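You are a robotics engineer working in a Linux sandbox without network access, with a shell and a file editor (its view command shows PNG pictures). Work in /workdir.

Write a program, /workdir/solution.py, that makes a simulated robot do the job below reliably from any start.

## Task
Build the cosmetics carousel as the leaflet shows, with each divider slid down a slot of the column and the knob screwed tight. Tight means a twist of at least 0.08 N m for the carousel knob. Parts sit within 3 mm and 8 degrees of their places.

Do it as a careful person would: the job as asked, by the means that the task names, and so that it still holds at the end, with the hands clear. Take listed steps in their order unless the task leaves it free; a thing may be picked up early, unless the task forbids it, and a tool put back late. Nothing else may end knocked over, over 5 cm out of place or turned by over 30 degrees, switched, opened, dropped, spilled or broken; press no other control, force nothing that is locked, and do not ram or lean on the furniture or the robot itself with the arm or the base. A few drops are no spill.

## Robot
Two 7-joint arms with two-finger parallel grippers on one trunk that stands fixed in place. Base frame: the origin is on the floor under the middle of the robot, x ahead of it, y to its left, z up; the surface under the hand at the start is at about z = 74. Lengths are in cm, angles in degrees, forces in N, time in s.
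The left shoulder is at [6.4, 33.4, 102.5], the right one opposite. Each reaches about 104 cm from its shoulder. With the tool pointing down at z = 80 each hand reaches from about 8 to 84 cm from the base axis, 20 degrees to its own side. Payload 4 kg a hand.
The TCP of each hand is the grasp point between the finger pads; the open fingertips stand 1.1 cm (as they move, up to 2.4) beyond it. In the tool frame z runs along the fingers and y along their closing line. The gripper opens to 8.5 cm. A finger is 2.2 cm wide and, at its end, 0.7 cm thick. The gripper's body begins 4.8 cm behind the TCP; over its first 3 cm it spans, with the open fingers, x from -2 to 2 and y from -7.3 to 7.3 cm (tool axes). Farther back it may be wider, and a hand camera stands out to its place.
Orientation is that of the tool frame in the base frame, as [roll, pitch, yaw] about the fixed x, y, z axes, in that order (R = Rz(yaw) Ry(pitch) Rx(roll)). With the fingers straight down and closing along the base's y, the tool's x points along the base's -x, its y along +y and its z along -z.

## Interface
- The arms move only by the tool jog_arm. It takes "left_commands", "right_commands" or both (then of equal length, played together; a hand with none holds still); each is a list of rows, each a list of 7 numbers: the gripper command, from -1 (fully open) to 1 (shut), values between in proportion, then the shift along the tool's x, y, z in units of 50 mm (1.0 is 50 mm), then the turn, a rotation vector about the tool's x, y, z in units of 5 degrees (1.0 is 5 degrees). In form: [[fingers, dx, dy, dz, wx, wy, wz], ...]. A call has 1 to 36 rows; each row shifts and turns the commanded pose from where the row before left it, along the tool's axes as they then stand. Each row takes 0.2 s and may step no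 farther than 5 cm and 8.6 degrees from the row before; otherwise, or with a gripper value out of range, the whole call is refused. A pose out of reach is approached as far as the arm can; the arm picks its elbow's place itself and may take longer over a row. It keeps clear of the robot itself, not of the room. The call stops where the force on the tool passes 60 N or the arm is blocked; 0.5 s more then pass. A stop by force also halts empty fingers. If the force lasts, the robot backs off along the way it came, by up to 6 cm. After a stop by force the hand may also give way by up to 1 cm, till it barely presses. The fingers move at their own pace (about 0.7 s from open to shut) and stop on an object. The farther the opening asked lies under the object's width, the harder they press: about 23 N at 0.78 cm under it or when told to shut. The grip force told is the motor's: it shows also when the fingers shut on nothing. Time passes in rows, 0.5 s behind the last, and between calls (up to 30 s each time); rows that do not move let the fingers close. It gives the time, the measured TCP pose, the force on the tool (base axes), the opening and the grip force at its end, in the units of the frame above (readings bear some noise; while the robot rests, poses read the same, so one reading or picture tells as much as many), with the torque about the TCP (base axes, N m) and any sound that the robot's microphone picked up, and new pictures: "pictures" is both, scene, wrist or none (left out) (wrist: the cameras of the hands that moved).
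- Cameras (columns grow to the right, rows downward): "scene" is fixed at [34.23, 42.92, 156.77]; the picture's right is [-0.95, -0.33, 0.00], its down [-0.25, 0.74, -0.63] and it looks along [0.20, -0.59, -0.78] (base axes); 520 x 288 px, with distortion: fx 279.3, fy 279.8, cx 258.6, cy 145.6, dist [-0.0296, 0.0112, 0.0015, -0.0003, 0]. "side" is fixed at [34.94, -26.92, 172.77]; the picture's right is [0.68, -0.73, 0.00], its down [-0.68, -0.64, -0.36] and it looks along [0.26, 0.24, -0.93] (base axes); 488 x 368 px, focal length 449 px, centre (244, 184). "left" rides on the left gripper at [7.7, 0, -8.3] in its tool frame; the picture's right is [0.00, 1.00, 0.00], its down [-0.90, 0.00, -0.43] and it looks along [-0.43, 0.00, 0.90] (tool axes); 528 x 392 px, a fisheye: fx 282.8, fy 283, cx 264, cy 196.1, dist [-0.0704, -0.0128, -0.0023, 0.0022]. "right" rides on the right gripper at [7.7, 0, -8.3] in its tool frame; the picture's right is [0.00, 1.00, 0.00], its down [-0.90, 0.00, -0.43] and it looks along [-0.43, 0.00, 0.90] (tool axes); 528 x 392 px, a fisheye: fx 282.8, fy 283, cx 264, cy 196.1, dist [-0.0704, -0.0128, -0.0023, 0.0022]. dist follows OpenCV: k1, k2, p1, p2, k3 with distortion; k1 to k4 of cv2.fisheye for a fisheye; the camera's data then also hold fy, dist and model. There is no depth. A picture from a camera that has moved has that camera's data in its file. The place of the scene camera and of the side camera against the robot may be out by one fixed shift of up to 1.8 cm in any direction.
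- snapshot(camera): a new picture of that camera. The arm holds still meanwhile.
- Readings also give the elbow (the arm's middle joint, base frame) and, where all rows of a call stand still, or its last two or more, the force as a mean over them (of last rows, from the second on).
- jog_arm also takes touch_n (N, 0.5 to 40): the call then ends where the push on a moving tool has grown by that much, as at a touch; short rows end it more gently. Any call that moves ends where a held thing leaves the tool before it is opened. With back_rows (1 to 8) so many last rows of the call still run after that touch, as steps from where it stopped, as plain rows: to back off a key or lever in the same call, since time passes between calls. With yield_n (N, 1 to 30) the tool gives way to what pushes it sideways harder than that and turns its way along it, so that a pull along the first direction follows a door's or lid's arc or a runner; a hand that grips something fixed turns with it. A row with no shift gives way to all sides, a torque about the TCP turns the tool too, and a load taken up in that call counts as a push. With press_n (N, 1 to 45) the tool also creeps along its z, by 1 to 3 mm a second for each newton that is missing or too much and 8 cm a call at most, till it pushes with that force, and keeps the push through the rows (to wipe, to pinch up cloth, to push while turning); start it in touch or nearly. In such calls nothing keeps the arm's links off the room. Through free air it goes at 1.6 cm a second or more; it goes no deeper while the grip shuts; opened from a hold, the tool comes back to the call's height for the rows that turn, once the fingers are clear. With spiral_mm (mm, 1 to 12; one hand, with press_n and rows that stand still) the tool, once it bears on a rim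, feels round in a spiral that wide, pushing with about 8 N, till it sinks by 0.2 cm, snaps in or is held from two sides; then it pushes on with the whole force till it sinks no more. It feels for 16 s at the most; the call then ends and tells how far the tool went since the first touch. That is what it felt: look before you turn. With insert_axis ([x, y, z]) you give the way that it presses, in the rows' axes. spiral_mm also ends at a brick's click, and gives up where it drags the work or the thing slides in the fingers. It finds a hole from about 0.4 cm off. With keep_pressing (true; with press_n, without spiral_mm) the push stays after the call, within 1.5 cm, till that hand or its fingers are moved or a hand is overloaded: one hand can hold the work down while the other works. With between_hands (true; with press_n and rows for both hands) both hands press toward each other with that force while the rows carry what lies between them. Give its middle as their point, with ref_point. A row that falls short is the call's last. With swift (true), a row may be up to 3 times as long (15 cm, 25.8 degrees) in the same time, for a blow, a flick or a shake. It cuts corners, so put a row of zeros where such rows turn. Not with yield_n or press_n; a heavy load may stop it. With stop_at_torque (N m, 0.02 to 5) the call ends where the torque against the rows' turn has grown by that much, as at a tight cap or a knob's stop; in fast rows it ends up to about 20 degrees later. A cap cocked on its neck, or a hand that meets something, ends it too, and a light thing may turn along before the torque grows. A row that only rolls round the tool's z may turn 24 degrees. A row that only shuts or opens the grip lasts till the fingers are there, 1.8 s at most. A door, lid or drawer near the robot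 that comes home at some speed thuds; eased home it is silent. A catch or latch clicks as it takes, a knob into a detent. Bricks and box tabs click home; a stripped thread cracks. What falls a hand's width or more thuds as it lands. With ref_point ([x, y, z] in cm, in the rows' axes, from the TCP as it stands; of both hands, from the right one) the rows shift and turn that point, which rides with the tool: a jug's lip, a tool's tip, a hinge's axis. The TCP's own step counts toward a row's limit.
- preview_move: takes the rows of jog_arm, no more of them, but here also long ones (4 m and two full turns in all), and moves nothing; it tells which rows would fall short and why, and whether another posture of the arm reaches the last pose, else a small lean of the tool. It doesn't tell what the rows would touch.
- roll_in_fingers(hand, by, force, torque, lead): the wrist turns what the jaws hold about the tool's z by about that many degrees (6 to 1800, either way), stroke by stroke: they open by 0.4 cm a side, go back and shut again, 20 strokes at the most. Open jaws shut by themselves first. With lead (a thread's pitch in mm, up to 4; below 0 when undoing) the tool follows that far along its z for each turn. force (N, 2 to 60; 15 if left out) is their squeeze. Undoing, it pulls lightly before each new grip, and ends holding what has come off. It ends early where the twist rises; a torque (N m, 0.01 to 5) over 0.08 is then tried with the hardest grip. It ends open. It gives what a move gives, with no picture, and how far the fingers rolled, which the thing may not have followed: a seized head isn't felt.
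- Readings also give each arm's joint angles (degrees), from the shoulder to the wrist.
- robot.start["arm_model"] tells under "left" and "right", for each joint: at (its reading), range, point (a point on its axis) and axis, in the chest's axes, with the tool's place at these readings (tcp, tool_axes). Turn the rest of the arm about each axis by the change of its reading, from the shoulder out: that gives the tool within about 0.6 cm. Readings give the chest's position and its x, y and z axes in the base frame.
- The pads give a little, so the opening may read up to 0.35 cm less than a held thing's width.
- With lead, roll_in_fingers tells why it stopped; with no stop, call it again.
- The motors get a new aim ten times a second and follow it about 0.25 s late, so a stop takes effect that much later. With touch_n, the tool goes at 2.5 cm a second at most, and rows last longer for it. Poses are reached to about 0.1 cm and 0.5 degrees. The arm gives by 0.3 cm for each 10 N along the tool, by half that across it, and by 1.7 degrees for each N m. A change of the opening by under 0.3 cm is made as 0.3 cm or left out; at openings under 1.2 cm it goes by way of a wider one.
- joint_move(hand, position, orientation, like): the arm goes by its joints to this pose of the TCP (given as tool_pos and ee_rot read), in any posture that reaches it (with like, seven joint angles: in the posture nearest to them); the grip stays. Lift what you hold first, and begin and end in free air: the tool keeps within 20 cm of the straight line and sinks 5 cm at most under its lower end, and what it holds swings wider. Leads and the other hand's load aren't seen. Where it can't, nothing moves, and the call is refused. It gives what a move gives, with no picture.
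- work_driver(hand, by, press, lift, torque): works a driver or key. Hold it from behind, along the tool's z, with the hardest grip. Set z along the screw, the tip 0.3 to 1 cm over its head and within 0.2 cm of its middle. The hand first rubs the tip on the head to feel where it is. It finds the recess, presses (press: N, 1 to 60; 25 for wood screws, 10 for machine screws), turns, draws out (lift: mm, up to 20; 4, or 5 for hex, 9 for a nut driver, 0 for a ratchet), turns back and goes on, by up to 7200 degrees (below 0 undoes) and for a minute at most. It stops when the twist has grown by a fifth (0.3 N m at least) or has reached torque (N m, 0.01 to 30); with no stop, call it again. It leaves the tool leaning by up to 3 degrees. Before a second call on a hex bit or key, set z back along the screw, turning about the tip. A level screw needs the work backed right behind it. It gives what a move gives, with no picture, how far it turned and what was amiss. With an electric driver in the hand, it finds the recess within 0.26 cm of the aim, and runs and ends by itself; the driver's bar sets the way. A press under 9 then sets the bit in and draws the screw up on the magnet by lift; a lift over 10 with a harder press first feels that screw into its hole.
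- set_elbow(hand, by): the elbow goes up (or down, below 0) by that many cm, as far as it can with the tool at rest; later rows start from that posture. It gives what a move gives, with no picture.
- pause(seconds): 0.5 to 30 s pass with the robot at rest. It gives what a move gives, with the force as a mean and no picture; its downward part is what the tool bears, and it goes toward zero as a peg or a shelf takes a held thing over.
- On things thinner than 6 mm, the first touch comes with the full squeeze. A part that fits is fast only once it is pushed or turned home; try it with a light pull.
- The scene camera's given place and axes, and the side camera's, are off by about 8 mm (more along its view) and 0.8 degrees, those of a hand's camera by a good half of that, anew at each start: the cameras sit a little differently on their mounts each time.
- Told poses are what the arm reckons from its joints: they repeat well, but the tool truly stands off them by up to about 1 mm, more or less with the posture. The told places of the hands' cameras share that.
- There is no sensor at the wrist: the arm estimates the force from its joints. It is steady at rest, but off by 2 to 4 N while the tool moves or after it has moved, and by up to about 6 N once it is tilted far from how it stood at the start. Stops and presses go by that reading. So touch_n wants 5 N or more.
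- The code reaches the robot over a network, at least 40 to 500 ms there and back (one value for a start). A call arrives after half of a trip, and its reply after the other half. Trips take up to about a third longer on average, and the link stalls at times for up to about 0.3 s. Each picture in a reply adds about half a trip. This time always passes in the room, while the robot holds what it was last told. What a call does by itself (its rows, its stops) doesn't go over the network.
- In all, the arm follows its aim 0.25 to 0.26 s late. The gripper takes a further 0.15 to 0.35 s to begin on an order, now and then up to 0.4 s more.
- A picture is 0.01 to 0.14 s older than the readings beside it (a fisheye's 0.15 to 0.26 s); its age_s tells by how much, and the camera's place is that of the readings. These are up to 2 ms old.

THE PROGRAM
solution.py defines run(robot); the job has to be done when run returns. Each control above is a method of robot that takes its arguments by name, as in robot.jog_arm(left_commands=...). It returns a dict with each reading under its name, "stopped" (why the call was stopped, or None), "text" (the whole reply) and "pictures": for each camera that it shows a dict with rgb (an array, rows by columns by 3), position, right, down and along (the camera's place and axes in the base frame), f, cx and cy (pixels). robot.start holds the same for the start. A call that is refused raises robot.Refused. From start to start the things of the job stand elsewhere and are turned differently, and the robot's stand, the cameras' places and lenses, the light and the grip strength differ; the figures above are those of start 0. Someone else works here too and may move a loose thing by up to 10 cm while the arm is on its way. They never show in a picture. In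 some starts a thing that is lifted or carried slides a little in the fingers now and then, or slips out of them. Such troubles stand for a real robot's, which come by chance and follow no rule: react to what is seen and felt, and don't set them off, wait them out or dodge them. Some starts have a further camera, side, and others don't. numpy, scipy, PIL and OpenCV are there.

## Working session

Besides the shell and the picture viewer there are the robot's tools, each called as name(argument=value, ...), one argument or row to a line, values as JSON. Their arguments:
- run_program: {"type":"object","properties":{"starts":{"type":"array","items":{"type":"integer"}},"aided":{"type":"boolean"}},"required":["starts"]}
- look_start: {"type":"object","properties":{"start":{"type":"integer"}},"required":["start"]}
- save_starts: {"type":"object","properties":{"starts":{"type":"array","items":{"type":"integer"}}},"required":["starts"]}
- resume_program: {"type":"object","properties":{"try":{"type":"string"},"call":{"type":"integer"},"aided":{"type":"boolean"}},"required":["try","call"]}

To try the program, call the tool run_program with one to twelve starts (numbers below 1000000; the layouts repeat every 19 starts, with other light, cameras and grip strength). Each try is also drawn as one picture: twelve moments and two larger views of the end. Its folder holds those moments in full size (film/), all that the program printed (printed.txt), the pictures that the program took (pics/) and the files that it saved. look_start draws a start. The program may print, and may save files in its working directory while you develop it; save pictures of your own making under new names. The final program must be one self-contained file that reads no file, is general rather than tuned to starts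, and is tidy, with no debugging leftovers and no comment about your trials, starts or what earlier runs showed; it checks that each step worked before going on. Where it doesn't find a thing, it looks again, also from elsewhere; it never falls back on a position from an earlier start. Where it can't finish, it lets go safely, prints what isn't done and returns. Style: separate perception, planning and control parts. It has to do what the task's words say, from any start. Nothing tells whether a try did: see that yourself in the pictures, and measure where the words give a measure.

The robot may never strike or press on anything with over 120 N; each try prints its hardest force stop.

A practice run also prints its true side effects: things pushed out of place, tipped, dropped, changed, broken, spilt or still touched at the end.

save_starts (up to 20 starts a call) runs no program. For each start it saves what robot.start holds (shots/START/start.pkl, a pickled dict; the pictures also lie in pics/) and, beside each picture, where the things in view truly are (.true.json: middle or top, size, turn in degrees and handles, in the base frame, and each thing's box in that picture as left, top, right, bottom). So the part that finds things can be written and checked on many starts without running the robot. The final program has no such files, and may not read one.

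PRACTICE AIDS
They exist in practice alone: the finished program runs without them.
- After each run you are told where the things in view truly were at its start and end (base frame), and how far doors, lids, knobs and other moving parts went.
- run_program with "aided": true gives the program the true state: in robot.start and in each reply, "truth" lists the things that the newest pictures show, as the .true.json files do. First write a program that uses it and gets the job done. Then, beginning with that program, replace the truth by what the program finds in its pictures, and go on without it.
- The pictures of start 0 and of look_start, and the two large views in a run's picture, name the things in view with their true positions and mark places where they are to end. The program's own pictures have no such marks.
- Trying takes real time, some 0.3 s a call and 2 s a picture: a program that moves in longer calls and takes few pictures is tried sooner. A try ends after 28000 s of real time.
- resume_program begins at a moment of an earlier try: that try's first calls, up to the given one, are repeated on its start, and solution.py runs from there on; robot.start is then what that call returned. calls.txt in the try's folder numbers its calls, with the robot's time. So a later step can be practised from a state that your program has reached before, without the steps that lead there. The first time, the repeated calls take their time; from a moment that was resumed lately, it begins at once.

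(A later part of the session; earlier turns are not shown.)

```bash
cd /workdir; cat src/50_job.py
```

```text
# ==================================================================================================
# The job
# ==================================================================================================

PATIENCE = 14  # so many troubles, or regrips, are borne with each part


@dataclasses.dataclass
class Record:
    """What has happened with one part so far."""

    last_seen: np.ndarray = None
    regrips: int = 0  # times that it was set down on the table
    fumbles: int = 0  # grips in a row that didn't get it
    stuck: int = 0  # times that no grip was found
    misses: int = 0  # times that it didn't go where it was to go
    troubles: int = 0


class Builder:
    """Builds the carousel part by part, looking before and after each step."""

    def __init__(self, robot):
        self.link = Link(robot)
        self.arms = [Arm(self.link, side) for side in ("left", "right")]
        self.scene = Scene()
        self.planner = Planner(self.scene, self.arms)
        self.records = {name: Record() for name in PARTS}
        self.tight = False

    # ------------------------------------------------------------------------------------- moving

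    def travel(self, arm, tool):
        try:
            way = self.planner.route(arm, tool)
            if way is None:
                raise OutOfReach(arm, "has no free way to")
            arm.go(*way)
        except OutOfReach:
            self.planner.failed.append(tool)
            raise

    def park(self, arm):
        place = self.planner.rest(arm)
        if level_gap(arm.pose, place) > 3:
            self.travel(arm, place)
            arm.raise_elbow()

    def unwind(self, arm):
        """Brings an arm, by its joints, into an easy posture high over the table."""
        arm.move(at_height(arm.pose, max(arm.pose[2, 3], self.scene.table + 28)))
        arm.unwind(pose([50, 0.7 * arm.reach.shoulder[1], self.scene.table + 33], facing(0)))

    def employ(self, arm):
        """Takes the other arm out of this one's way, and readies this one."""
        self.park(next(other for other in self.arms if other is not arm))
        if arm.wound_up():
            self.unwind(arm)

    # ------------------------------------------------------------------------------------ looking

    def look_from(self, arm, tool):
        self.travel(arm, tool)
        return arm.look()

    def look_at_hold(self, arm, tool=None):
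        """Takes a view, from a tool pose if one is given, and sees how the part is held."""
        view = arm.look() if tool is None else self.look_from(arm, tool)
        arm.held = find_in_hand(arm.held, view, self.scene.others())
        return view.holding(arm.held)

    def shot_pair(self, x, y, apart, z, lean):
        """Brings the open hands to either side of a place, and returns a shot of each."""
        tools = [pose([x, y + sign * apart, z], facing(0, lean)) for sign in (1, -1)]
        self.link.jog({arm.side: arm.rows_through([tool]) for arm, tool in zip(self.arms, tools)})
        return [arm.shot() for arm in self.arms]

    def calibrated_views(self, pairs):
        views = []
        for arm, shots in zip(self.arms, zip(*pairs)):
            arm.camera.find_mount(shots)
            arm.camera.find_grey(shots[:2])
            views += [arm.camera.view(*shot) for shot in shots]
        return views

    def survey(self):
        """Finds the board from near the robot, then everything else from over the board."""
        pairs, height = [[arm.camera.first_shot for arm in self.arms]], self.scene.table + 27
        for arm in self.arms:
            arm.raise_elbow()
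        for x, apart, lean in ((47, 14, 20), (54, 12, 30), (58, 30, 30)):
            pairs.append(self.shot_pair(x, 0, apart, height, lean))
            if self.scene.find_setting(self.calibrated_views(pairs)):
                break
        else:
            raise Trouble("the parts board isn't to be seen")
        x, y, _ = self.scene.things["board"].position
        pairs.append(self.shot_pair(x - 3, y, 29, height - 1, 22))
        pairs.append(self.shot_pair(x, y, 12, height + 1, 28))
        views = self.calibrated_views(pairs)
        self.scene.find_setting(views)
        self.scene.find_parts(PARTS, views)

    def overview(self, points):
        """Views from over each of the points."""
        views = []
        for arm, tool in filter(None, map(self.planner.overlook, points)):
            with contextlib.suppress(OutOfReach):
                self.employ(arm)
                arm.opening = OPEN
                views.append(self.look_from(arm, tool))
        return views

    def hunt(self, name):
        """Looks for a missing part round where it was last seen, then all over the table. Its fall
        may have moved the carousel."""
        scene, record = self.scene, self.records[name]
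        middle, record.last_seen = record.last_seen, None
        if middle is not None:
            views = self.overview(middle + [(0, 9, 0), (-8, 0, 0), (0, -9, 0)])
            if scene.by_carousel(middle, 18) and scene.find_carousel(views):
                scene.find_filled(views)
            scene.search(name, scene.volume(views, middle, (24, 24), 0.6), scene.seats(name)[:4])
        if name not in scene.things:
            points = scene.things["board"].position + grid((-22, 0), (-32, -11, 11, 32), [0])
            scene.find_parts([name], self.overview(points))
        if name not in scene.things:
            raise Trouble(f"the {name} isn't to be found")

    def lose(self, name):
        """Gives up what is known of a part, so that it is hunted for next."""
        self.records[name].last_seen = self.scene.things.pop(name).position

    def refind(self, name, views):
        self.records[name].last_seen = self.scene.things[name].position
        if not self.scene.refind(name, views):
            raise Trouble(f"the {name} isn't where it was")

    # --------------------------------------------------------------------------------- picking up

    def plan_move(self, name, earlier=None):
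        record = self.records[name]
        plan = record.fumbles < 3 and self.planner.next_move(name, earlier, record.regrips)
        if not plan:
            self.dislodge(name)
            raise Trouble(f"there is no room or reach to grip the {name}")
        return plan

    def dislodge(self, name):
        """Has a part that can't be gripped looked at anew; if that didn't help, drags it first."""
        record, thing = self.records[name], self.scene.things[name]
        way = (record.stuck or record.fumbles) and self.planner.drag(thing, record.stuck)
        record.stuck, record.fumbles = record.stuck + 1, 0
        if way:
            arm, tool, shift = way
            self.employ(arm)
            arm.grip(0.3)
            self.travel(arm, raised(tool, 4))
            arm.lower(raised(tool, -0.8), step=0.4)
            arm.drag(shift)
            arm.move(raised(arm.pose, 5), step=2)
        self.lose(name)

    def approach(self, name):
        """Looks closely at a part until the plan for it stands, and returns that."""
        plan = self.plan_move(name)
        for _ in range(3):
            arm, earlier = plan.arm, plan
            self.employ(arm)
            arm.opening = opening_for(plan.pinch)
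            peeks = self.planner.peeks(arm, plan.tool, self.scene.things[name])
            self.refind(name, [self.look_from(arm, tool) for tool in peeks])
            plan = self.plan_move(name, earlier)
            if plan.arm is arm and alike(plan.tool, earlier.tool):
                return plan
        self.employ(plan.arm)
        self.travel(plan.arm, raised(plan.tool, 5))
        return plan

    def fetch(self, name):
        """Grips a part and lifts it clear, unless a close look shows it in its seat."""
        plan, record = self.approach(name), self.records[name]
        if self.is_seated(name):
            return
        arm = plan.arm
        arm.plan, arm.opening = plan, opening_for(plan.pinch)
        arm.go(raised(plan.tool, 4), raised(plan.tool, 2), step=2)
        arrived = arm.lower(plan.tool) <= 0.35
        hold = shifted(plan.hold, apply(inverse(arm.pose), plan.tool[:3, 3]) * [1, 0, 1])
        if arrived:
            arm.grip(0)
        if not (arrived and arm.grips()):
            record.fumbles += 1
            self.planner.failed += [plan.tool] * (record.fumbles > 1)
            raise Trouble(f"the fingers {'missed' if arrived else 'ran into'} the {name}")
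        record.fumbles = 0
        if name == "knob" and self.scene.on_rod(self.scene.things[name]):
            arm.unscrew()
        arm.held = self.scene.things.pop(name).moved(hold)
        arm.go(self.planner.way_out(arm, 1.5 if name == "foot" else 3.5), step=1.5)

    # ------------------------------------------------------------------------------------ placing

    def choose_end(self, arm, goal):
        """Which of a goal's places to take the held part to, and the tool pose there."""
        tools, costs = self.planner.ends(arm, arm.held.pose, arm.plan.pinch, goal)
        index, _ = self.planner.best_end(arm.held.name, arm.plan.pinch, tools, costs)
        if index is None:
            raise BadGrip(f"the {arm.held.name} can't be put in place as it is held")
        return index, tools[index]

    def release(self, arm, place):
        """Lets go of the part, lifts the hand off it, and returns views of it."""
        thing, arm.held = arm.held.moved(place), None
        self.scene.things[thing.name] = thing
        try:
            arm.grip(opening_for(arm.plan.pinch))
            high, low = self.planner.peeks(arm, arm.pose, thing)
            arm.go(low, step=2)
            return [arm.look(), self.look_from(arm, high)]
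        except Trouble:
            self.lose(thing.name)
            raise

    def set_down(self, arm, goal):
        """Puts the held part on the table, and sees how it lies."""
        name, record = arm.held.name, self.records[arm.held.name]
        self.look_at_hold(arm, raised(self.choose_end(arm, goal)[1], 2.5))
        index, end = self.choose_end(arm, goal)
        self.travel(arm, raised(end, 2))
        if arm.lower(end, step=0.4) > 0.7 and not record.misses:
            record.misses += 1
            raise Trouble(f"something is in the way of the {name}")
        record.regrips += 1
        self.refind(name, self.release(arm, goal.places[index]))

    def aim(self, arm):
        """Sights the held part and its way in. Returns its seat, and the pose above that at which
        it starts to go in."""
        name, scene = arm.held.name, self.scene
        goal = self.planner.seated(arm.held)
        index, end = self.choose_end(arm, goal)
        marks, clearance = grid([0], [0], [0, -0.6, -1.2]), 1.3
        if name in DIVIDERS:
            marks, clearance = np.vstack([marks, grid([-1.8, 1.8], [-1.8, 1.8], [-2.0])]), 3.4
        tip = raised(scene.things["foot"].pose, FOOT.half[2])
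        over = raised(end, goal.rise - arm.plan.pinch.drop + clearance)
        sights = self.planner.sights(arm, over, tip[:3, 3] + marks)
        if not scene.find_carousel([self.look_at_hold(arm, tool) for tool in sights]):
            sights = [shifted(over, (-2, y, 9)) for y in (-7, 7)]
            scene.find_carousel([self.look_at_hold(arm, tool) for tool in sights])
            raise Trouble("the carousel isn't to be seen")
        if level_gap(scene.things["foot"].pose, tip) > 1.5:
            raise Trouble("the carousel isn't where it was")
        seat = scene.seats(name)[index]
        return seat, raised(seat, goal.rise)

    def enter(self, arm, entry):
        """Starts the held part onto the rod or into its slot; after a miss it aims a bit aside."""
        name, misses = arm.held.name, self.records[arm.held.name].misses
        depth, needed = (0.9, 0.3) if name == "knob" else (1.2, 0.6)
        aim = shifted(entry, 0.12 * min(misses, 1) * heading(137 * misses))
        over = raised(aim @ inverse(arm.held.pose), 1.4)
        arm.go(at_height(over, max(arm.pose[2, 3], over[2, 3])), over, step=2.5)
        self.look_at_hold(arm)
        tool = aim @ inverse(arm.held.pose)
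        sunk = depth - arm.lower(raised(tool, 0.4), raised(tool, -depth), step=0.25)
        if sunk < needed + 0.08 and "dish" not in name:
            arm.feel_for_hole(5 if misses else 3)
        return self.is_in(arm, entry, needed)

    def is_in(self, arm, entry, depth):
        """Whether the held part's lower end is seen to be so far down the rod or the slot."""
        self.look_at_hold(arm)
        shape = arm.held.shape
        nose = np.array([3.2 if shape is DIVIDER else 0, 0, -shape.half[2]])
        way = apply(arm.load.pose, nose) - apply(entry, nose)
        return arm.grips() and way[2] < -depth and np.hypot(*way[:2]) < 0.55

    def slide_home(self, arm, seat, entry):
        """Takes a part that has entered down to its seat; one that sticks is left to slide."""
        way = arm.load.position[2] - seat[2, 3] - arm.plan.pinch.drop
        return (way < 0.15 or arm.lower(raised(arm.pose, -way), touch=12.0) < 1
                or self.is_in(arm, entry, 0.6))

    def insert(self, arm):
        """Takes the held part to its seat, or screws it there, and sees whether it sits right."""
        name, screwed = arm.held.name, arm.held.shape is KNOB
        seat, entry = self.aim(arm)
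        if not (self.enter(arm, entry) and (screwed or self.slide_home(arm, seat, entry))):
            self.records[name].misses += 1
            raise Trouble(f"the {name} didn't go in")
        self.tight = screwed and arm.screw()
        height = 0.7 if screwed else arm.load.position[2] - seat[2, 3]
        views = self.release(arm, seat)
        if not self.scene.shows(name, seat, height, views):
            self.refind(name, views)
        if not self.is_seated(name):
            raise Trouble(f"the {name} doesn't sit right")

    # ---------------------------------------------------------------------------------- the whole

    def is_seated(self, name):
        """Whether a part was seen in its seat; the foot's is on the free table."""
        ready = {"foot": self.records[name].regrips > 0, "knob": self.tight}.get(name, True)
        return ready and self.scene.seat_of(name) is not None

    def advance(self, name):
        """Takes the next step with a part."""
        arm = next((arm for arm in self.arms if arm.held), None)
        if arm is None and name not in self.scene.things:
            self.hunt(name)
        elif arm is None:
            self.fetch(name)
        elif arm.plan.goal.final:
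            self.insert(arm)
        else:
            self.set_down(arm, arm.plan.goal)

    def regain(self, trouble):
        """After a trouble: notes what has left the hands, and lifts the hands clear."""
        for arm in self.arms:
            if arm.held and not arm.grips():
                self.records[arm.held.name].last_seen, arm.held = arm.load.position, None
            if arm.held and isinstance(trouble, BadGrip):
                arm.plan = arm.plan._replace(goal=self.planner.aside(arm.load))
            if not arm.held and arm.opening == 0:
                arm.grip(opening_for(arm.plan.pinch))
            arm.move(self.planner.way_out(arm, 0), step=1.5)
        if isinstance(trouble, OutOfReach):
            self.unwind(trouble.arm)

    def missing(self):
        return [name for name in PARTS if name not in self.scene.built]

    def next_part(self):
        """The next part in the leaflet's order; among the dividers, one that isn't stuck."""
        missing = self.missing()
        peers = [name for name in missing if PARTS[name] == PARTS[missing[0]]]
        return min(peers, key=lambda name: self.records[name].stuck)

    def build(self):
        """Works on the parts until all are built in."""
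        while self.missing():
            name = self.next_part()
            record = self.records[name]
            try:
                self.advance(name)
            except Trouble as trouble:
                print(f"Trouble with the {name}: {trouble}.")
                record.troubles += 1
                with contextlib.suppress(Trouble):
                    self.regain(trouble)
                if record.troubles > PATIENCE:
                    raise
            if self.is_seated(name):
                self.scene.things[name].pose = self.scene.seat_of(name)
                self.scene.built.append(name)
            elif record.regrips > PATIENCE:
                raise Trouble(f"no grip was found that seats the {name}")

    def let_go(self, arm):
        """Puts the held part on the free table or, failing that, on whatever is under it."""
        with contextlib.suppress(Trouble):
            self.set_down(arm, self.planner.aside(arm.load))
        if arm.held:
            arm.lower(at_height(arm.pose, self.scene.table + 2))
            arm.held = None
            arm.grip(opening_for(arm.plan.pinch))
            arm.move(self.planner.way_out(arm, 5), step=2)

    def finish(self):
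        """Puts down whatever is still held, and takes the hands clear."""
        for arm in self.arms:
            with contextlib.suppress(Trouble):
                if arm.held:
                    self.let_go(arm)
                self.park(arm)


def run(robot):
    builder = Builder(robot)
    try:
        builder.survey()
        builder.build()
    except Trouble as trouble:
        print(f"Not done: {', '.join(builder.missing())} ({trouble}).")
    else:
        print("The carousel is built and its knob is tight.")
    finally:
        builder.finish()
```

```bash
cd /workdir; cat src/00_head.py src/20_view.py; cat dev/u2.py
```

```text
"""Builds the cosmetics carousel: foot, bearing, large dish, column, four dividers, small dish,
washer and knob, in the leaflet's order.

Lengths are in cm, angles in degrees, poses are 4 x 4 matrices in the base frame. The file has
these parts: geometry, models, perception, planning, control, and the job itself.
"""
import collections
import contextlib
import copy
import dataclasses
import functools
import itertools

import cv2
import numpy as np
from scipy import ndimage
from scipy.spatial.transform import Rotation

# ==================================================================================================
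# Geometry
# ==================================================================================================

X, Y, UP = np.eye(3)
TOOL_DOWN = np.diag([1.0, -1.0, -1.0])


def pose(position=(0, 0, 0), rotation=None):
    matrix = np.eye(4)
    matrix[:3, 3] = position
    if rotation is not None:
        matrix[:3, :3] = rotation
    return matrix


def inverse(matrix):
    return pose(-matrix[:3, :3].T @ matrix[:3, 3], matrix[:3, :3].T)


def apply(matrix, points):
    """Moves points by a pose; a stack of poses gives a stack of point sets."""
    if matrix.ndim == 2:
        return points @ matrix[:3, :3].T + matrix[:3, 3]
    return points @ matrix[:, :3, :3].transpose(0, 2, 1) + matrix[:, None, :3, 3]


def rotate(matrix, directions):
    """Turns directions by a pose, or by each of a stack of poses."""
    return directions @ np.swapaxes(matrix[..., :3, :3], -1, -2)


def shifted(matrix, shift):
    result = matrix.copy()
    result[..., :3, 3] += shift
    return result


def raised(matrix, height):
    return shifted(matrix, height * UP)


def at_height(matrix, z):
    return raised(matrix, z - matrix[2, 3])


def turn(vector):
    """The rotation matrix of a rotation vector in degrees."""
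    return cv2.Rodrigues(np.radians(np.asarray(vector, float)))[0]


def turn_vector(rotation):
    return Rotation.from_matrix(rotation).as_rotvec(degrees=True)


def spin(angle):
    return turn(angle * UP)


def spins(angles):
    """A stack of poses that are turned about z."""
    return np.array([pose(rotation=spin(angle)) for angle in angles])


def unit(vector):
    return vector / np.maximum(np.linalg.norm(vector, axis=-1, keepdims=True), 1e-9)


def wrap(angle, period=360.0):
    return (angle + period / 2) % period - period / 2


def bearing_of(vector):
    """The compass direction of a vector's level part."""
    return np.degrees(np.arctan2(vector[..., 1], vector[..., 0]))


def heading(angle):
    return spin(angle)[:, 0]


def upright_at(position, place):
    """An upright pose at a position, with the heading of another pose."""
    return pose(position, spin(bearing_of(place[:3, 0])))


def angle_between(a, b):
    return float(np.degrees(np.arccos(np.clip(unit(a) @ unit(b), -1, 1))))


def turn_onto(a, b):
    """The shortest rotation that takes direction a to direction b."""
    axis = np.cross(a, b)
    if np.linalg.norm(axis) < 1e-9:
        axis = np.cross(a, [0.6, 0.8, 0.0]) + np.cross(a, UP)
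    return turn(unit(axis) * angle_between(a, b))


def facing(azimuth, lean=0.0, roll=0.0):
    """Tool orientation: fingers down, the camera's side toward the azimuth. A lean above zero
    swings the fingers that way and so lifts the camera."""
    return spin(azimuth) @ turn([0, -lean, 0]) @ turn([roll, 0, 0]) @ TOOL_DOWN


def facing_angles(rotation):
    """The azimuth, lean and roll of a tool orientation."""
    return Rotation.from_matrix(rotation @ TOOL_DOWN).as_euler("ZYX", degrees=True) * [1, -1, 1]


def level_gap(a, b):
    """The level distance between two poses."""
    return float(np.linalg.norm(a[:2, 3] - b[:2, 3]))


def alike(a, b, gap=3.0, angle=25.0):
    """Whether poses lie near one another."""
    cosine = (np.sum(a[..., :3, :3] * b[:3, :3], (-1, -2)) - 1) / 2
    apart = np.linalg.norm(a[..., :3, 3] - b[:3, 3], axis=-1)
    return (apart < gap) & (cosine > np.cos(np.radians(angle)))


def grid(*axes):
    """All combinations of the values, one in each row."""
    return np.stack(np.meshgrid(*axes, indexing="ij"), -1).reshape(-1, len(axes))


def spread(half, step):
    """Even steps from minus half to half."""
    count = int(round(half / step))
    return np.arange(-count, count + 1) * step


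def thinned(points, count):
    """At most so many of the rows, evenly spread."""
    return points[np.random.default_rng(0).permutation(len(points))[:count]]


def along_line(a, b, spacing):
    """Points spread between a and b, clear of both ends."""
    a, b = np.asarray(a, float), np.asarray(b, float)
    count = max(1, int(round(np.linalg.norm(b - a) / spacing)))
    return a + (b - a) * ((np.arange(count) + 0.5) / count)[:, None]


# ==================================================================================================
# Perception: pictures, and fitting models to their edges
# ==================================================================================================

IMAGE_CIRCLE = 272  # the radius of the fisheye's picture, in pixels
EDGE_SCALE = 6.0  # the step in tone at which an edge is half trusted
CHANCE = 0.22  # the weight that a model's edge point gets on average where it doesn't belong
TABLE_GUESS = 74.0
# Ranges of redness, yellowness and lightness of each surface. Dark metal may mirror the wood.
COLOURS = {
    "table": [((-0.03, 0.03), (-0.06, 0.06), (-0.9, 0.4))],
    "paper": [((0.01, 0.04), (0.035, 0.1), (-0.4, 0.3))],
    "steel": [((0.035, 0.1), (-0.01, 0.1), (-0.8, 0.15))],
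    "dark": [((0.0, 0.08), (-0.05, 0.12), (-3.0, -0.5)), ((0.04, 0.1), (0.12, 0.5), (-3.0, -1.3))],
    "cream": [((-0.03, 0.03), (0.14, 0.33), (-1.2, 0.6))],
    "wood": [((0.045, 0.1), (0.33, 0.55), (-1.4, 0.1))],
    "gold": [((-0.4, 0.04), (0.62, 2.0), (-1.8, 0.3))],
    "pink": [((0.25, 0.7), (-0.1, 0.25), (-2.0, 0.1))],
    "blue": [((-1.2, -0.15), (-0.8, -0.12), (-2.0, 0.1))],
}
GLARING = ("table", "paper", "cream", "gold")
COLOUR_NOISE = (0.02, 0.035, 0.15)


def lookup(image, pixels):
    """Bilinear samples of an image at pixel places of any shape; zero outside of it."""
    flat = pixels.reshape(-1, 2).astype(np.float32)
    width = 1024 if len(flat) > 1024 else max(len(flat), 1)
    padded = np.zeros((max(1, -(-len(flat) // width)) * width, 2), np.float32)
    padded[:len(flat)] = flat
    values = cv2.remap(image, padded.reshape(-1, width, 2), None, cv2.INTER_LINEAR)
    return values.reshape(len(padded), -1)[:len(flat)].reshape(pixels.shape[:-1] + image.shape[2:])


def told_pose(picture):
    axes = np.column_stack([picture[name] for name in ("right", "down", "along")])
    left, _, right = np.linalg.svd(axes)
    return pose(picture["position"], left @ right)


class View:
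    """A picture of a hand camera, with its lens, its mount, the tool's pose and the opening."""

    def __init__(self, picture, mount, tool, width, grey=None):
        self.rgb = np.asarray(picture["rgb"], np.uint8)
        self.camera, self.tool, self.grey = tool @ mount, tool, grey
        self.boxes, self.held, self.margin = gripper_boxes(width), None, 0.12
        self.focus = np.array([picture["f"], picture.get("fy", picture["f"])], float)
        self.centre = np.array([picture["cx"], picture["cy"]], float)
        self.size = np.array(self.rgb.shape[1::-1])
        self.dist = np.asarray(picture["dist"], float)
        self.cache = {}

    @property
    def eye(self):
        return self.camera[:3, 3]

    def in_tool_frame(self):
        """This view with the tool at the origin, for looking at what lies between the fingers."""
        other = copy.copy(self)
        other.camera, other.tool, other.margin = inverse(self.tool) @ self.camera, np.eye(4), -0.06
        return other

    def holding(self, held):
        """This view with a thing, given in the tool's frame, counted as part of the hand."""
        other = copy.copy(self)
        other.held = held
        other.cache = {key: value for key, value in self.cache.items() if key != "clear"}
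        return other

    def project(self, points):
        """Pixel places of points, through the fisheye lens."""
        local = (points - self.eye) @ self.camera[:3, :3]
        radius = np.hypot(local[..., 0], local[..., 1]) + 1e-9
        angle = np.minimum(np.arctan2(radius, local[..., 2]), 1.4)
        k, s = self.dist, angle * angle
        scale = angle * (1 + s * (k[0] + s * (k[1] + s * (k[2] + s * k[3])))) / radius
        return local[..., :2] * scale[..., None] * self.focus + self.centre

    def in_frame(self, pixels, border=4):
        inside = np.all((pixels >= border) & (pixels <= self.size - 1 - border), -1)
        return inside & (np.linalg.norm(pixels - self.centre, axis=-1) < IMAGE_CIRCLE - border)

    def scale(self, point):
        """Pixels to the centimetre at a point."""
        return self.focus[0] / np.linalg.norm(point - self.eye)

    def clear(self):
        """A map that is 1 where the picture shows the room and not the hand or the lens's rim."""
        if "clear" not in self.cache:
            mask = self.in_frame(np.indices(self.size).T).astype(np.uint8).copy()
            solids = [box_skin((frame, half + 0.12), 1.5) for frame, half in self.boxes]
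            for points in solids + ([self.held.skin()] if self.held else []):
                corners = self.project(apply(self.tool, points))
                cv2.fillConvexPoly(mask, cv2.convexHull(corners.astype(np.int32)), 0)
            self.cache["clear"] = mask.astype(np.float32)
        return self.cache["clear"]

    def likeness(self, colour):
        """A map from 0 to 1 of how well each pixel has a colour. Glare may be any light colour."""
        if colour not in self.cache:
            smooth = cv2.GaussianBlur(self.rgb.astype(np.float32), (0, 0), 0.9)
            red, green, blue = cv2.split(np.log((smooth + 4) / self.grey.astype(np.float32)))
            hues = (red - green + 0.45 * (blue - green), green - blue, green)
            off = np.min([sum(np.square((hue - np.clip(hue, *limits)) / noise)
                              for hue, limits, noise in zip(hues, ranges, COLOUR_NOISE))
                          for ranges in COLOURS[colour]], axis=0)
            glare = 0.6 * (smooth[..., 1] > 244) * (colour in GLARING)
            match = 1 / np.square(np.square(1 + off / 3))
            self.cache[colour] = np.maximum(match, glare).astype(np.float32)
        return self.cache[colour]

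    def behind_hand(self, points, extra=0.0):
        """Which of the points are hidden by the hand that carries the camera."""
        to_tool, margin = inverse(self.tool), self.margin + extra
        eye = apply(to_tool, self.eye)
        rays = apply(to_tool, points) - eye
        hidden = np.zeros(len(points), bool)
        if self.held:
            hidden |= self.held.hides(rays + eye, eye, -margin)
        for frame, half in self.boxes:
            start = (eye - frame[:3, 3]) @ frame[:3, :3]
            way = rays @ frame[:3, :3] + 1e-9
            a, b = (-half - margin - start) / way, (half + margin - start) / way
            enter, leave = np.minimum(a, b).max(1), np.maximum(a, b).min(1)
            hidden |= (enter < leave) & (enter < 1) & (leave > 0)
        return hidden

    def tones(self):
        """The picture, smoothed a little, on a scale that evens out light and shade."""
        if "tones" not in self.cache:
            smooth = cv2.GaussianBlur(self.rgb.astype(np.float32), (0, 0), 0.7)
            self.cache["tones"] = np.sqrt(smooth + 8) * 16
        return self.cache["tones"]

    def grain(self, blur):
        """Two maps, the cosine and sine of twice the edge direction, weighted by edge strength."""
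        if 0 not in self.cache:
            gx, gy = (cv2.Scharr(self.tones(), -1, *d, scale=1 / 32) for d in ((1, 0), (0, 1)))
            xx, yy, xy = ((a * b).sum(2) for a, b in ((gx, gx), (gy, gy), (gx, gy)))
            self.cache[0] = np.dstack([xx - yy, 2 * xy]) / (xx + yy + EDGE_SCALE ** 2)[..., None]
        if blur not in self.cache:
            blurred = cv2.GaussianBlur(self.cache[0], (0, 0), blur)
            self.cache[blur] = blurred * np.hypot(1, blur * 0.7)
        return self.cache[blur]

    def edge_marks(self, points, tangents):
        """Pixel places and unit normals of edge points."""
        pixels = self.project(points)
        way = unit(self.project(points + 0.02 * tangents) - pixels)
        return pixels, np.stack([-way[..., 1], way[..., 0]], -1)

    def backing(self, places, points, tangents, blur):
        """For each of a stack of poses: the sum, over a shape's edge points, of how well the
        picture has an edge there that runs that way, from -1 to 1."""
        pixels, normals = self.edge_marks(apply(places, points), rotate(places, tangents))
        grain, x, y = lookup(self.grain(blur), pixels), normals[..., 0], normals[..., 1]
        return (grain[..., 0] * (x * x - y * y) + grain[..., 1] * 2 * x * y).sum(1)

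    def find_edges(self, pixels, normals, reach, rising=False):
        """The three strongest edges across each mark: their offsets along the normal and their
        strengths. With rising, only steps from dark to bright count."""
        steps = np.arange(-reach - 1.5, reach + 1.6, 0.5)
        sideways = np.stack([normals[:, 1], -normals[:, 0]], -1)[:, None]
        line = pixels[:, None] + steps[:, None] * normals[:, None]
        profile = sum(lookup(self.tones(), line + k * sideways) for k in (-1, 0, 1)) / 3
        slope = profile[:, 2:] - profile[:, :-2]
        if rising:
            strength = np.maximum(slope.sum(2), 0) / 3 ** 0.5
        else:
            strength = np.linalg.norm(slope, axis=2)
        strength = ndimage.gaussian_filter1d(strength, 0.8, axis=1, mode="nearest")
        before, middle, after = strength[:, :-2], strength[:, 1:-1], strength[:, 2:]
        peaks = np.where((middle > before) & (middle >= after), middle, 0)
        fine = 0.25 * (before - after) / np.minimum(before - 2 * middle + after, -1e-6)
        best = np.argsort(-peaks, axis=1)[:, :3]
        offsets = np.take_along_axis(steps[2:-2] + np.clip(fine, -0.5, 0.5), best, 1)
        return offsets, np.take_along_axis(peaks, best, 1)


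class Thing:
    """A shape at a pose."""

    def __init__(self, name, shape, place):
        self.name, self.shape, self.pose = name, shape, place

    @property
    def position(self):
        return self.pose[:3, 3]

    @property
    def axis(self):
        return self.pose[:3, 2]

    def moved(self, place):
        return Thing(self.name, self.shape, place)

    def distance(self, points):
        return self.shape.distance((points - self.position) @ self.pose[:3, :3])

    def skin(self):
        return apply(self.pose, self.shape.skin)

    def hides(self, points, eye, depth=0.03):
        """Which of the points lie behind this thing, seen from the eye."""
        rays = unit(eye - points)
        towards = self.position - points
        middle = (towards * rays).sum(1)
        radius = self.shape.radius - min(depth, 0)
        half = np.sqrt(np.maximum(radius ** 2 - (towards ** 2).sum(1) + middle ** 2, 0))
        first = np.maximum(middle - half, 0.06)
        last = np.minimum(middle + half, np.linalg.norm(eye - points, axis=1))
        near = np.flatnonzero((half > 0) & (last > first))
        steps = np.linspace(0, 1, int(np.clip(self.shape.radius * 8, 20, 64))) ** 1.5
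        lengths = first[near, None] + (last - first)[near, None] * steps
        hidden = np.zeros(len(points), bool)
        probes = points[near, None] + lengths[..., None] * rays[near, None]
        hidden[near] = self.distance(probes).min(1) < -depth
        return hidden

    def in_sight(self, view, points, others):
        """Indices of those of this thing's points that the view shows."""
        seen = np.flatnonzero(view.in_frame(view.project(points)) & ~view.behind_hand(points))
        for thing in (self, *others):
            seen = seen[~thing.hides(points[seen], view.eye, 0.03 if thing is self else 0.0)]
        return seen

    def visible_edges(self, view, others=(), most=None):
        """Edge points and directions, in this thing's frame, that the view shows."""
        points, tangents = self.shape.edges(apply(inverse(self.pose), view.eye))
        some = thinned(np.arange(len(points)), most)
        seen = some[self.in_sight(view, apply(self.pose, points[some]), others)]
        return points[seen], tangents[seen]


def nudged(place, step):
    """A pose moved by step: a shift, then a rotation vector about the pose's own origin."""
    return pose(place[:3, 3] + step[:3], turn(step[3:]) @ place[:3, :3])


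class Marks:
    """Model edge points, and the picture edges that were found across them."""

    def __init__(self, view, place, points, tangents, reach, rising=False):
        self.view, self.points = view, points
        self.pixels, self.normals = view.edge_marks(apply(place, points), rotate(place, tangents))
        self.offsets, strengths = view.find_edges(self.pixels, self.normals, reach, rising)
        self.trust = strengths ** 2 / (strengths ** 2 + EDGE_SCALE ** 2)
        self.trust[strengths < 0.3 * EDGE_SCALE] = 0

    def across(self, place):
        moved = self.view.project(apply(place, self.points)) - self.pixels
        return (moved * self.normals).sum(-1)

    def slopes(self, place):
        """How the marks move across their edges with each part of a nudge."""
        steps = np.stack([nudged(place, step) for step in np.eye(6) * 0.01])
        return ((self.across(steps) - self.across(place)) / 0.01).T

    def misses(self, place, width):
        """For each mark the way to its likeliest edge, in pixels, and a weight from 0 to 1."""
        gaps = self.offsets - self.across(place)[:, None]
        weights = self.trust / (1 + (gaps / width) ** 2) ** 2
        best = weights.argmax(1)[:, None]
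        return np.take_along_axis(gaps, best, 1)[:, 0], np.take_along_axis(weights, best, 1)[:, 0]


def settle(marks, place, prior, doubt, widths):
    """Robust Gauss-Newton steps that pull a pose onto its marks. It stays near the prior pose as
    doubt says: the spread of each part of a nudge, or the likely nudges as columns."""
    slopes = np.vstack([mark.slopes(place) for mark in marks])
    modes = np.diag(doubt) if np.ndim(doubt) == 1 else doubt
    stiffness = np.linalg.inv(modes @ modes.T)
    for width in widths:
        gaps, weights = np.hstack([mark.misses(place, width) for mark in marks])
        drift = np.r_[place[:3, 3] - prior[:3, 3], turn_vector(place[:3, :3] @ prior[:3, :3].T)]
        weighted = slopes.T * weights
        step = np.linalg.solve(weighted @ slopes + stiffness, weighted @ gaps - stiffness @ drift)
        place = nudged(place, step)
    return place


def fit(thing, views, doubt, others=(), reach=4, prior=None):
    """Refines a thing's pose on the edges of the views. Returns the moved thing and its support:
    how much of its edges the pictures bear out beyond chance, about 0.5 for a clear sight."""
    prior = thing.pose if prior is None else prior
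    coarse, fine = (reach, reach * 0.7, reach * 0.5, 1.5), (1.5, 1.0, 0.8, 0.8)
    for span, widths in ((reach, coarse), (2.5, fine)):
        edges = [(view, *thing.visible_edges(view, others)) for view in views]
        marks = [Marks(view, thing.pose, p, t, span) for view, p, t in edges if len(p) >= 8]
        if not marks:
            return thing, 0.0
        thing = thing.moved(settle(marks, thing.pose, prior, doubt, widths))
    weights = np.hstack([mark.misses(thing.pose, 1.5)[1] for mark in marks])
    usual = 0.25 * len(thing.shape.points) * len(marks)
    return thing, float(2 * np.sum(weights - CHANCE) / (len(weights) + usual))


from up import *
ends = np.concatenate([FINGER_OUTLINE[:, ::-1], FINGER_OUTLINE * [1, -1, 1]]); pts=np.linspace(ends[:, 0], ends[:, 1], 8).reshape(-1, 3)
for r in sorted(glob.glob('/workdir/runs/01[678]_*')):
    U=UP_(r.split('/')[-1]); o=[]
    for h,c in U.cams.items():
        o.append('%s told %s d %s rot %s'%(h[0],c.told_mount[:3,3].round(2),(c.mount[:3,3]-c.told_mount[:3,3]).round(2),turn_vector(c.mount[:3,:3]@c.told_mount[:3,:3].T).round(2)))
    print(r[-3:],' | '.join(o))
U=UP_('018_start111'); ims=[]
for k in (6,5):
    v=U.view(k); ims.append(show(v,apply(v.tool,pts),790,r=200,c=(264,300),gamma=.5))
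mont(ims,2,'/workdir/v/a.png')
```

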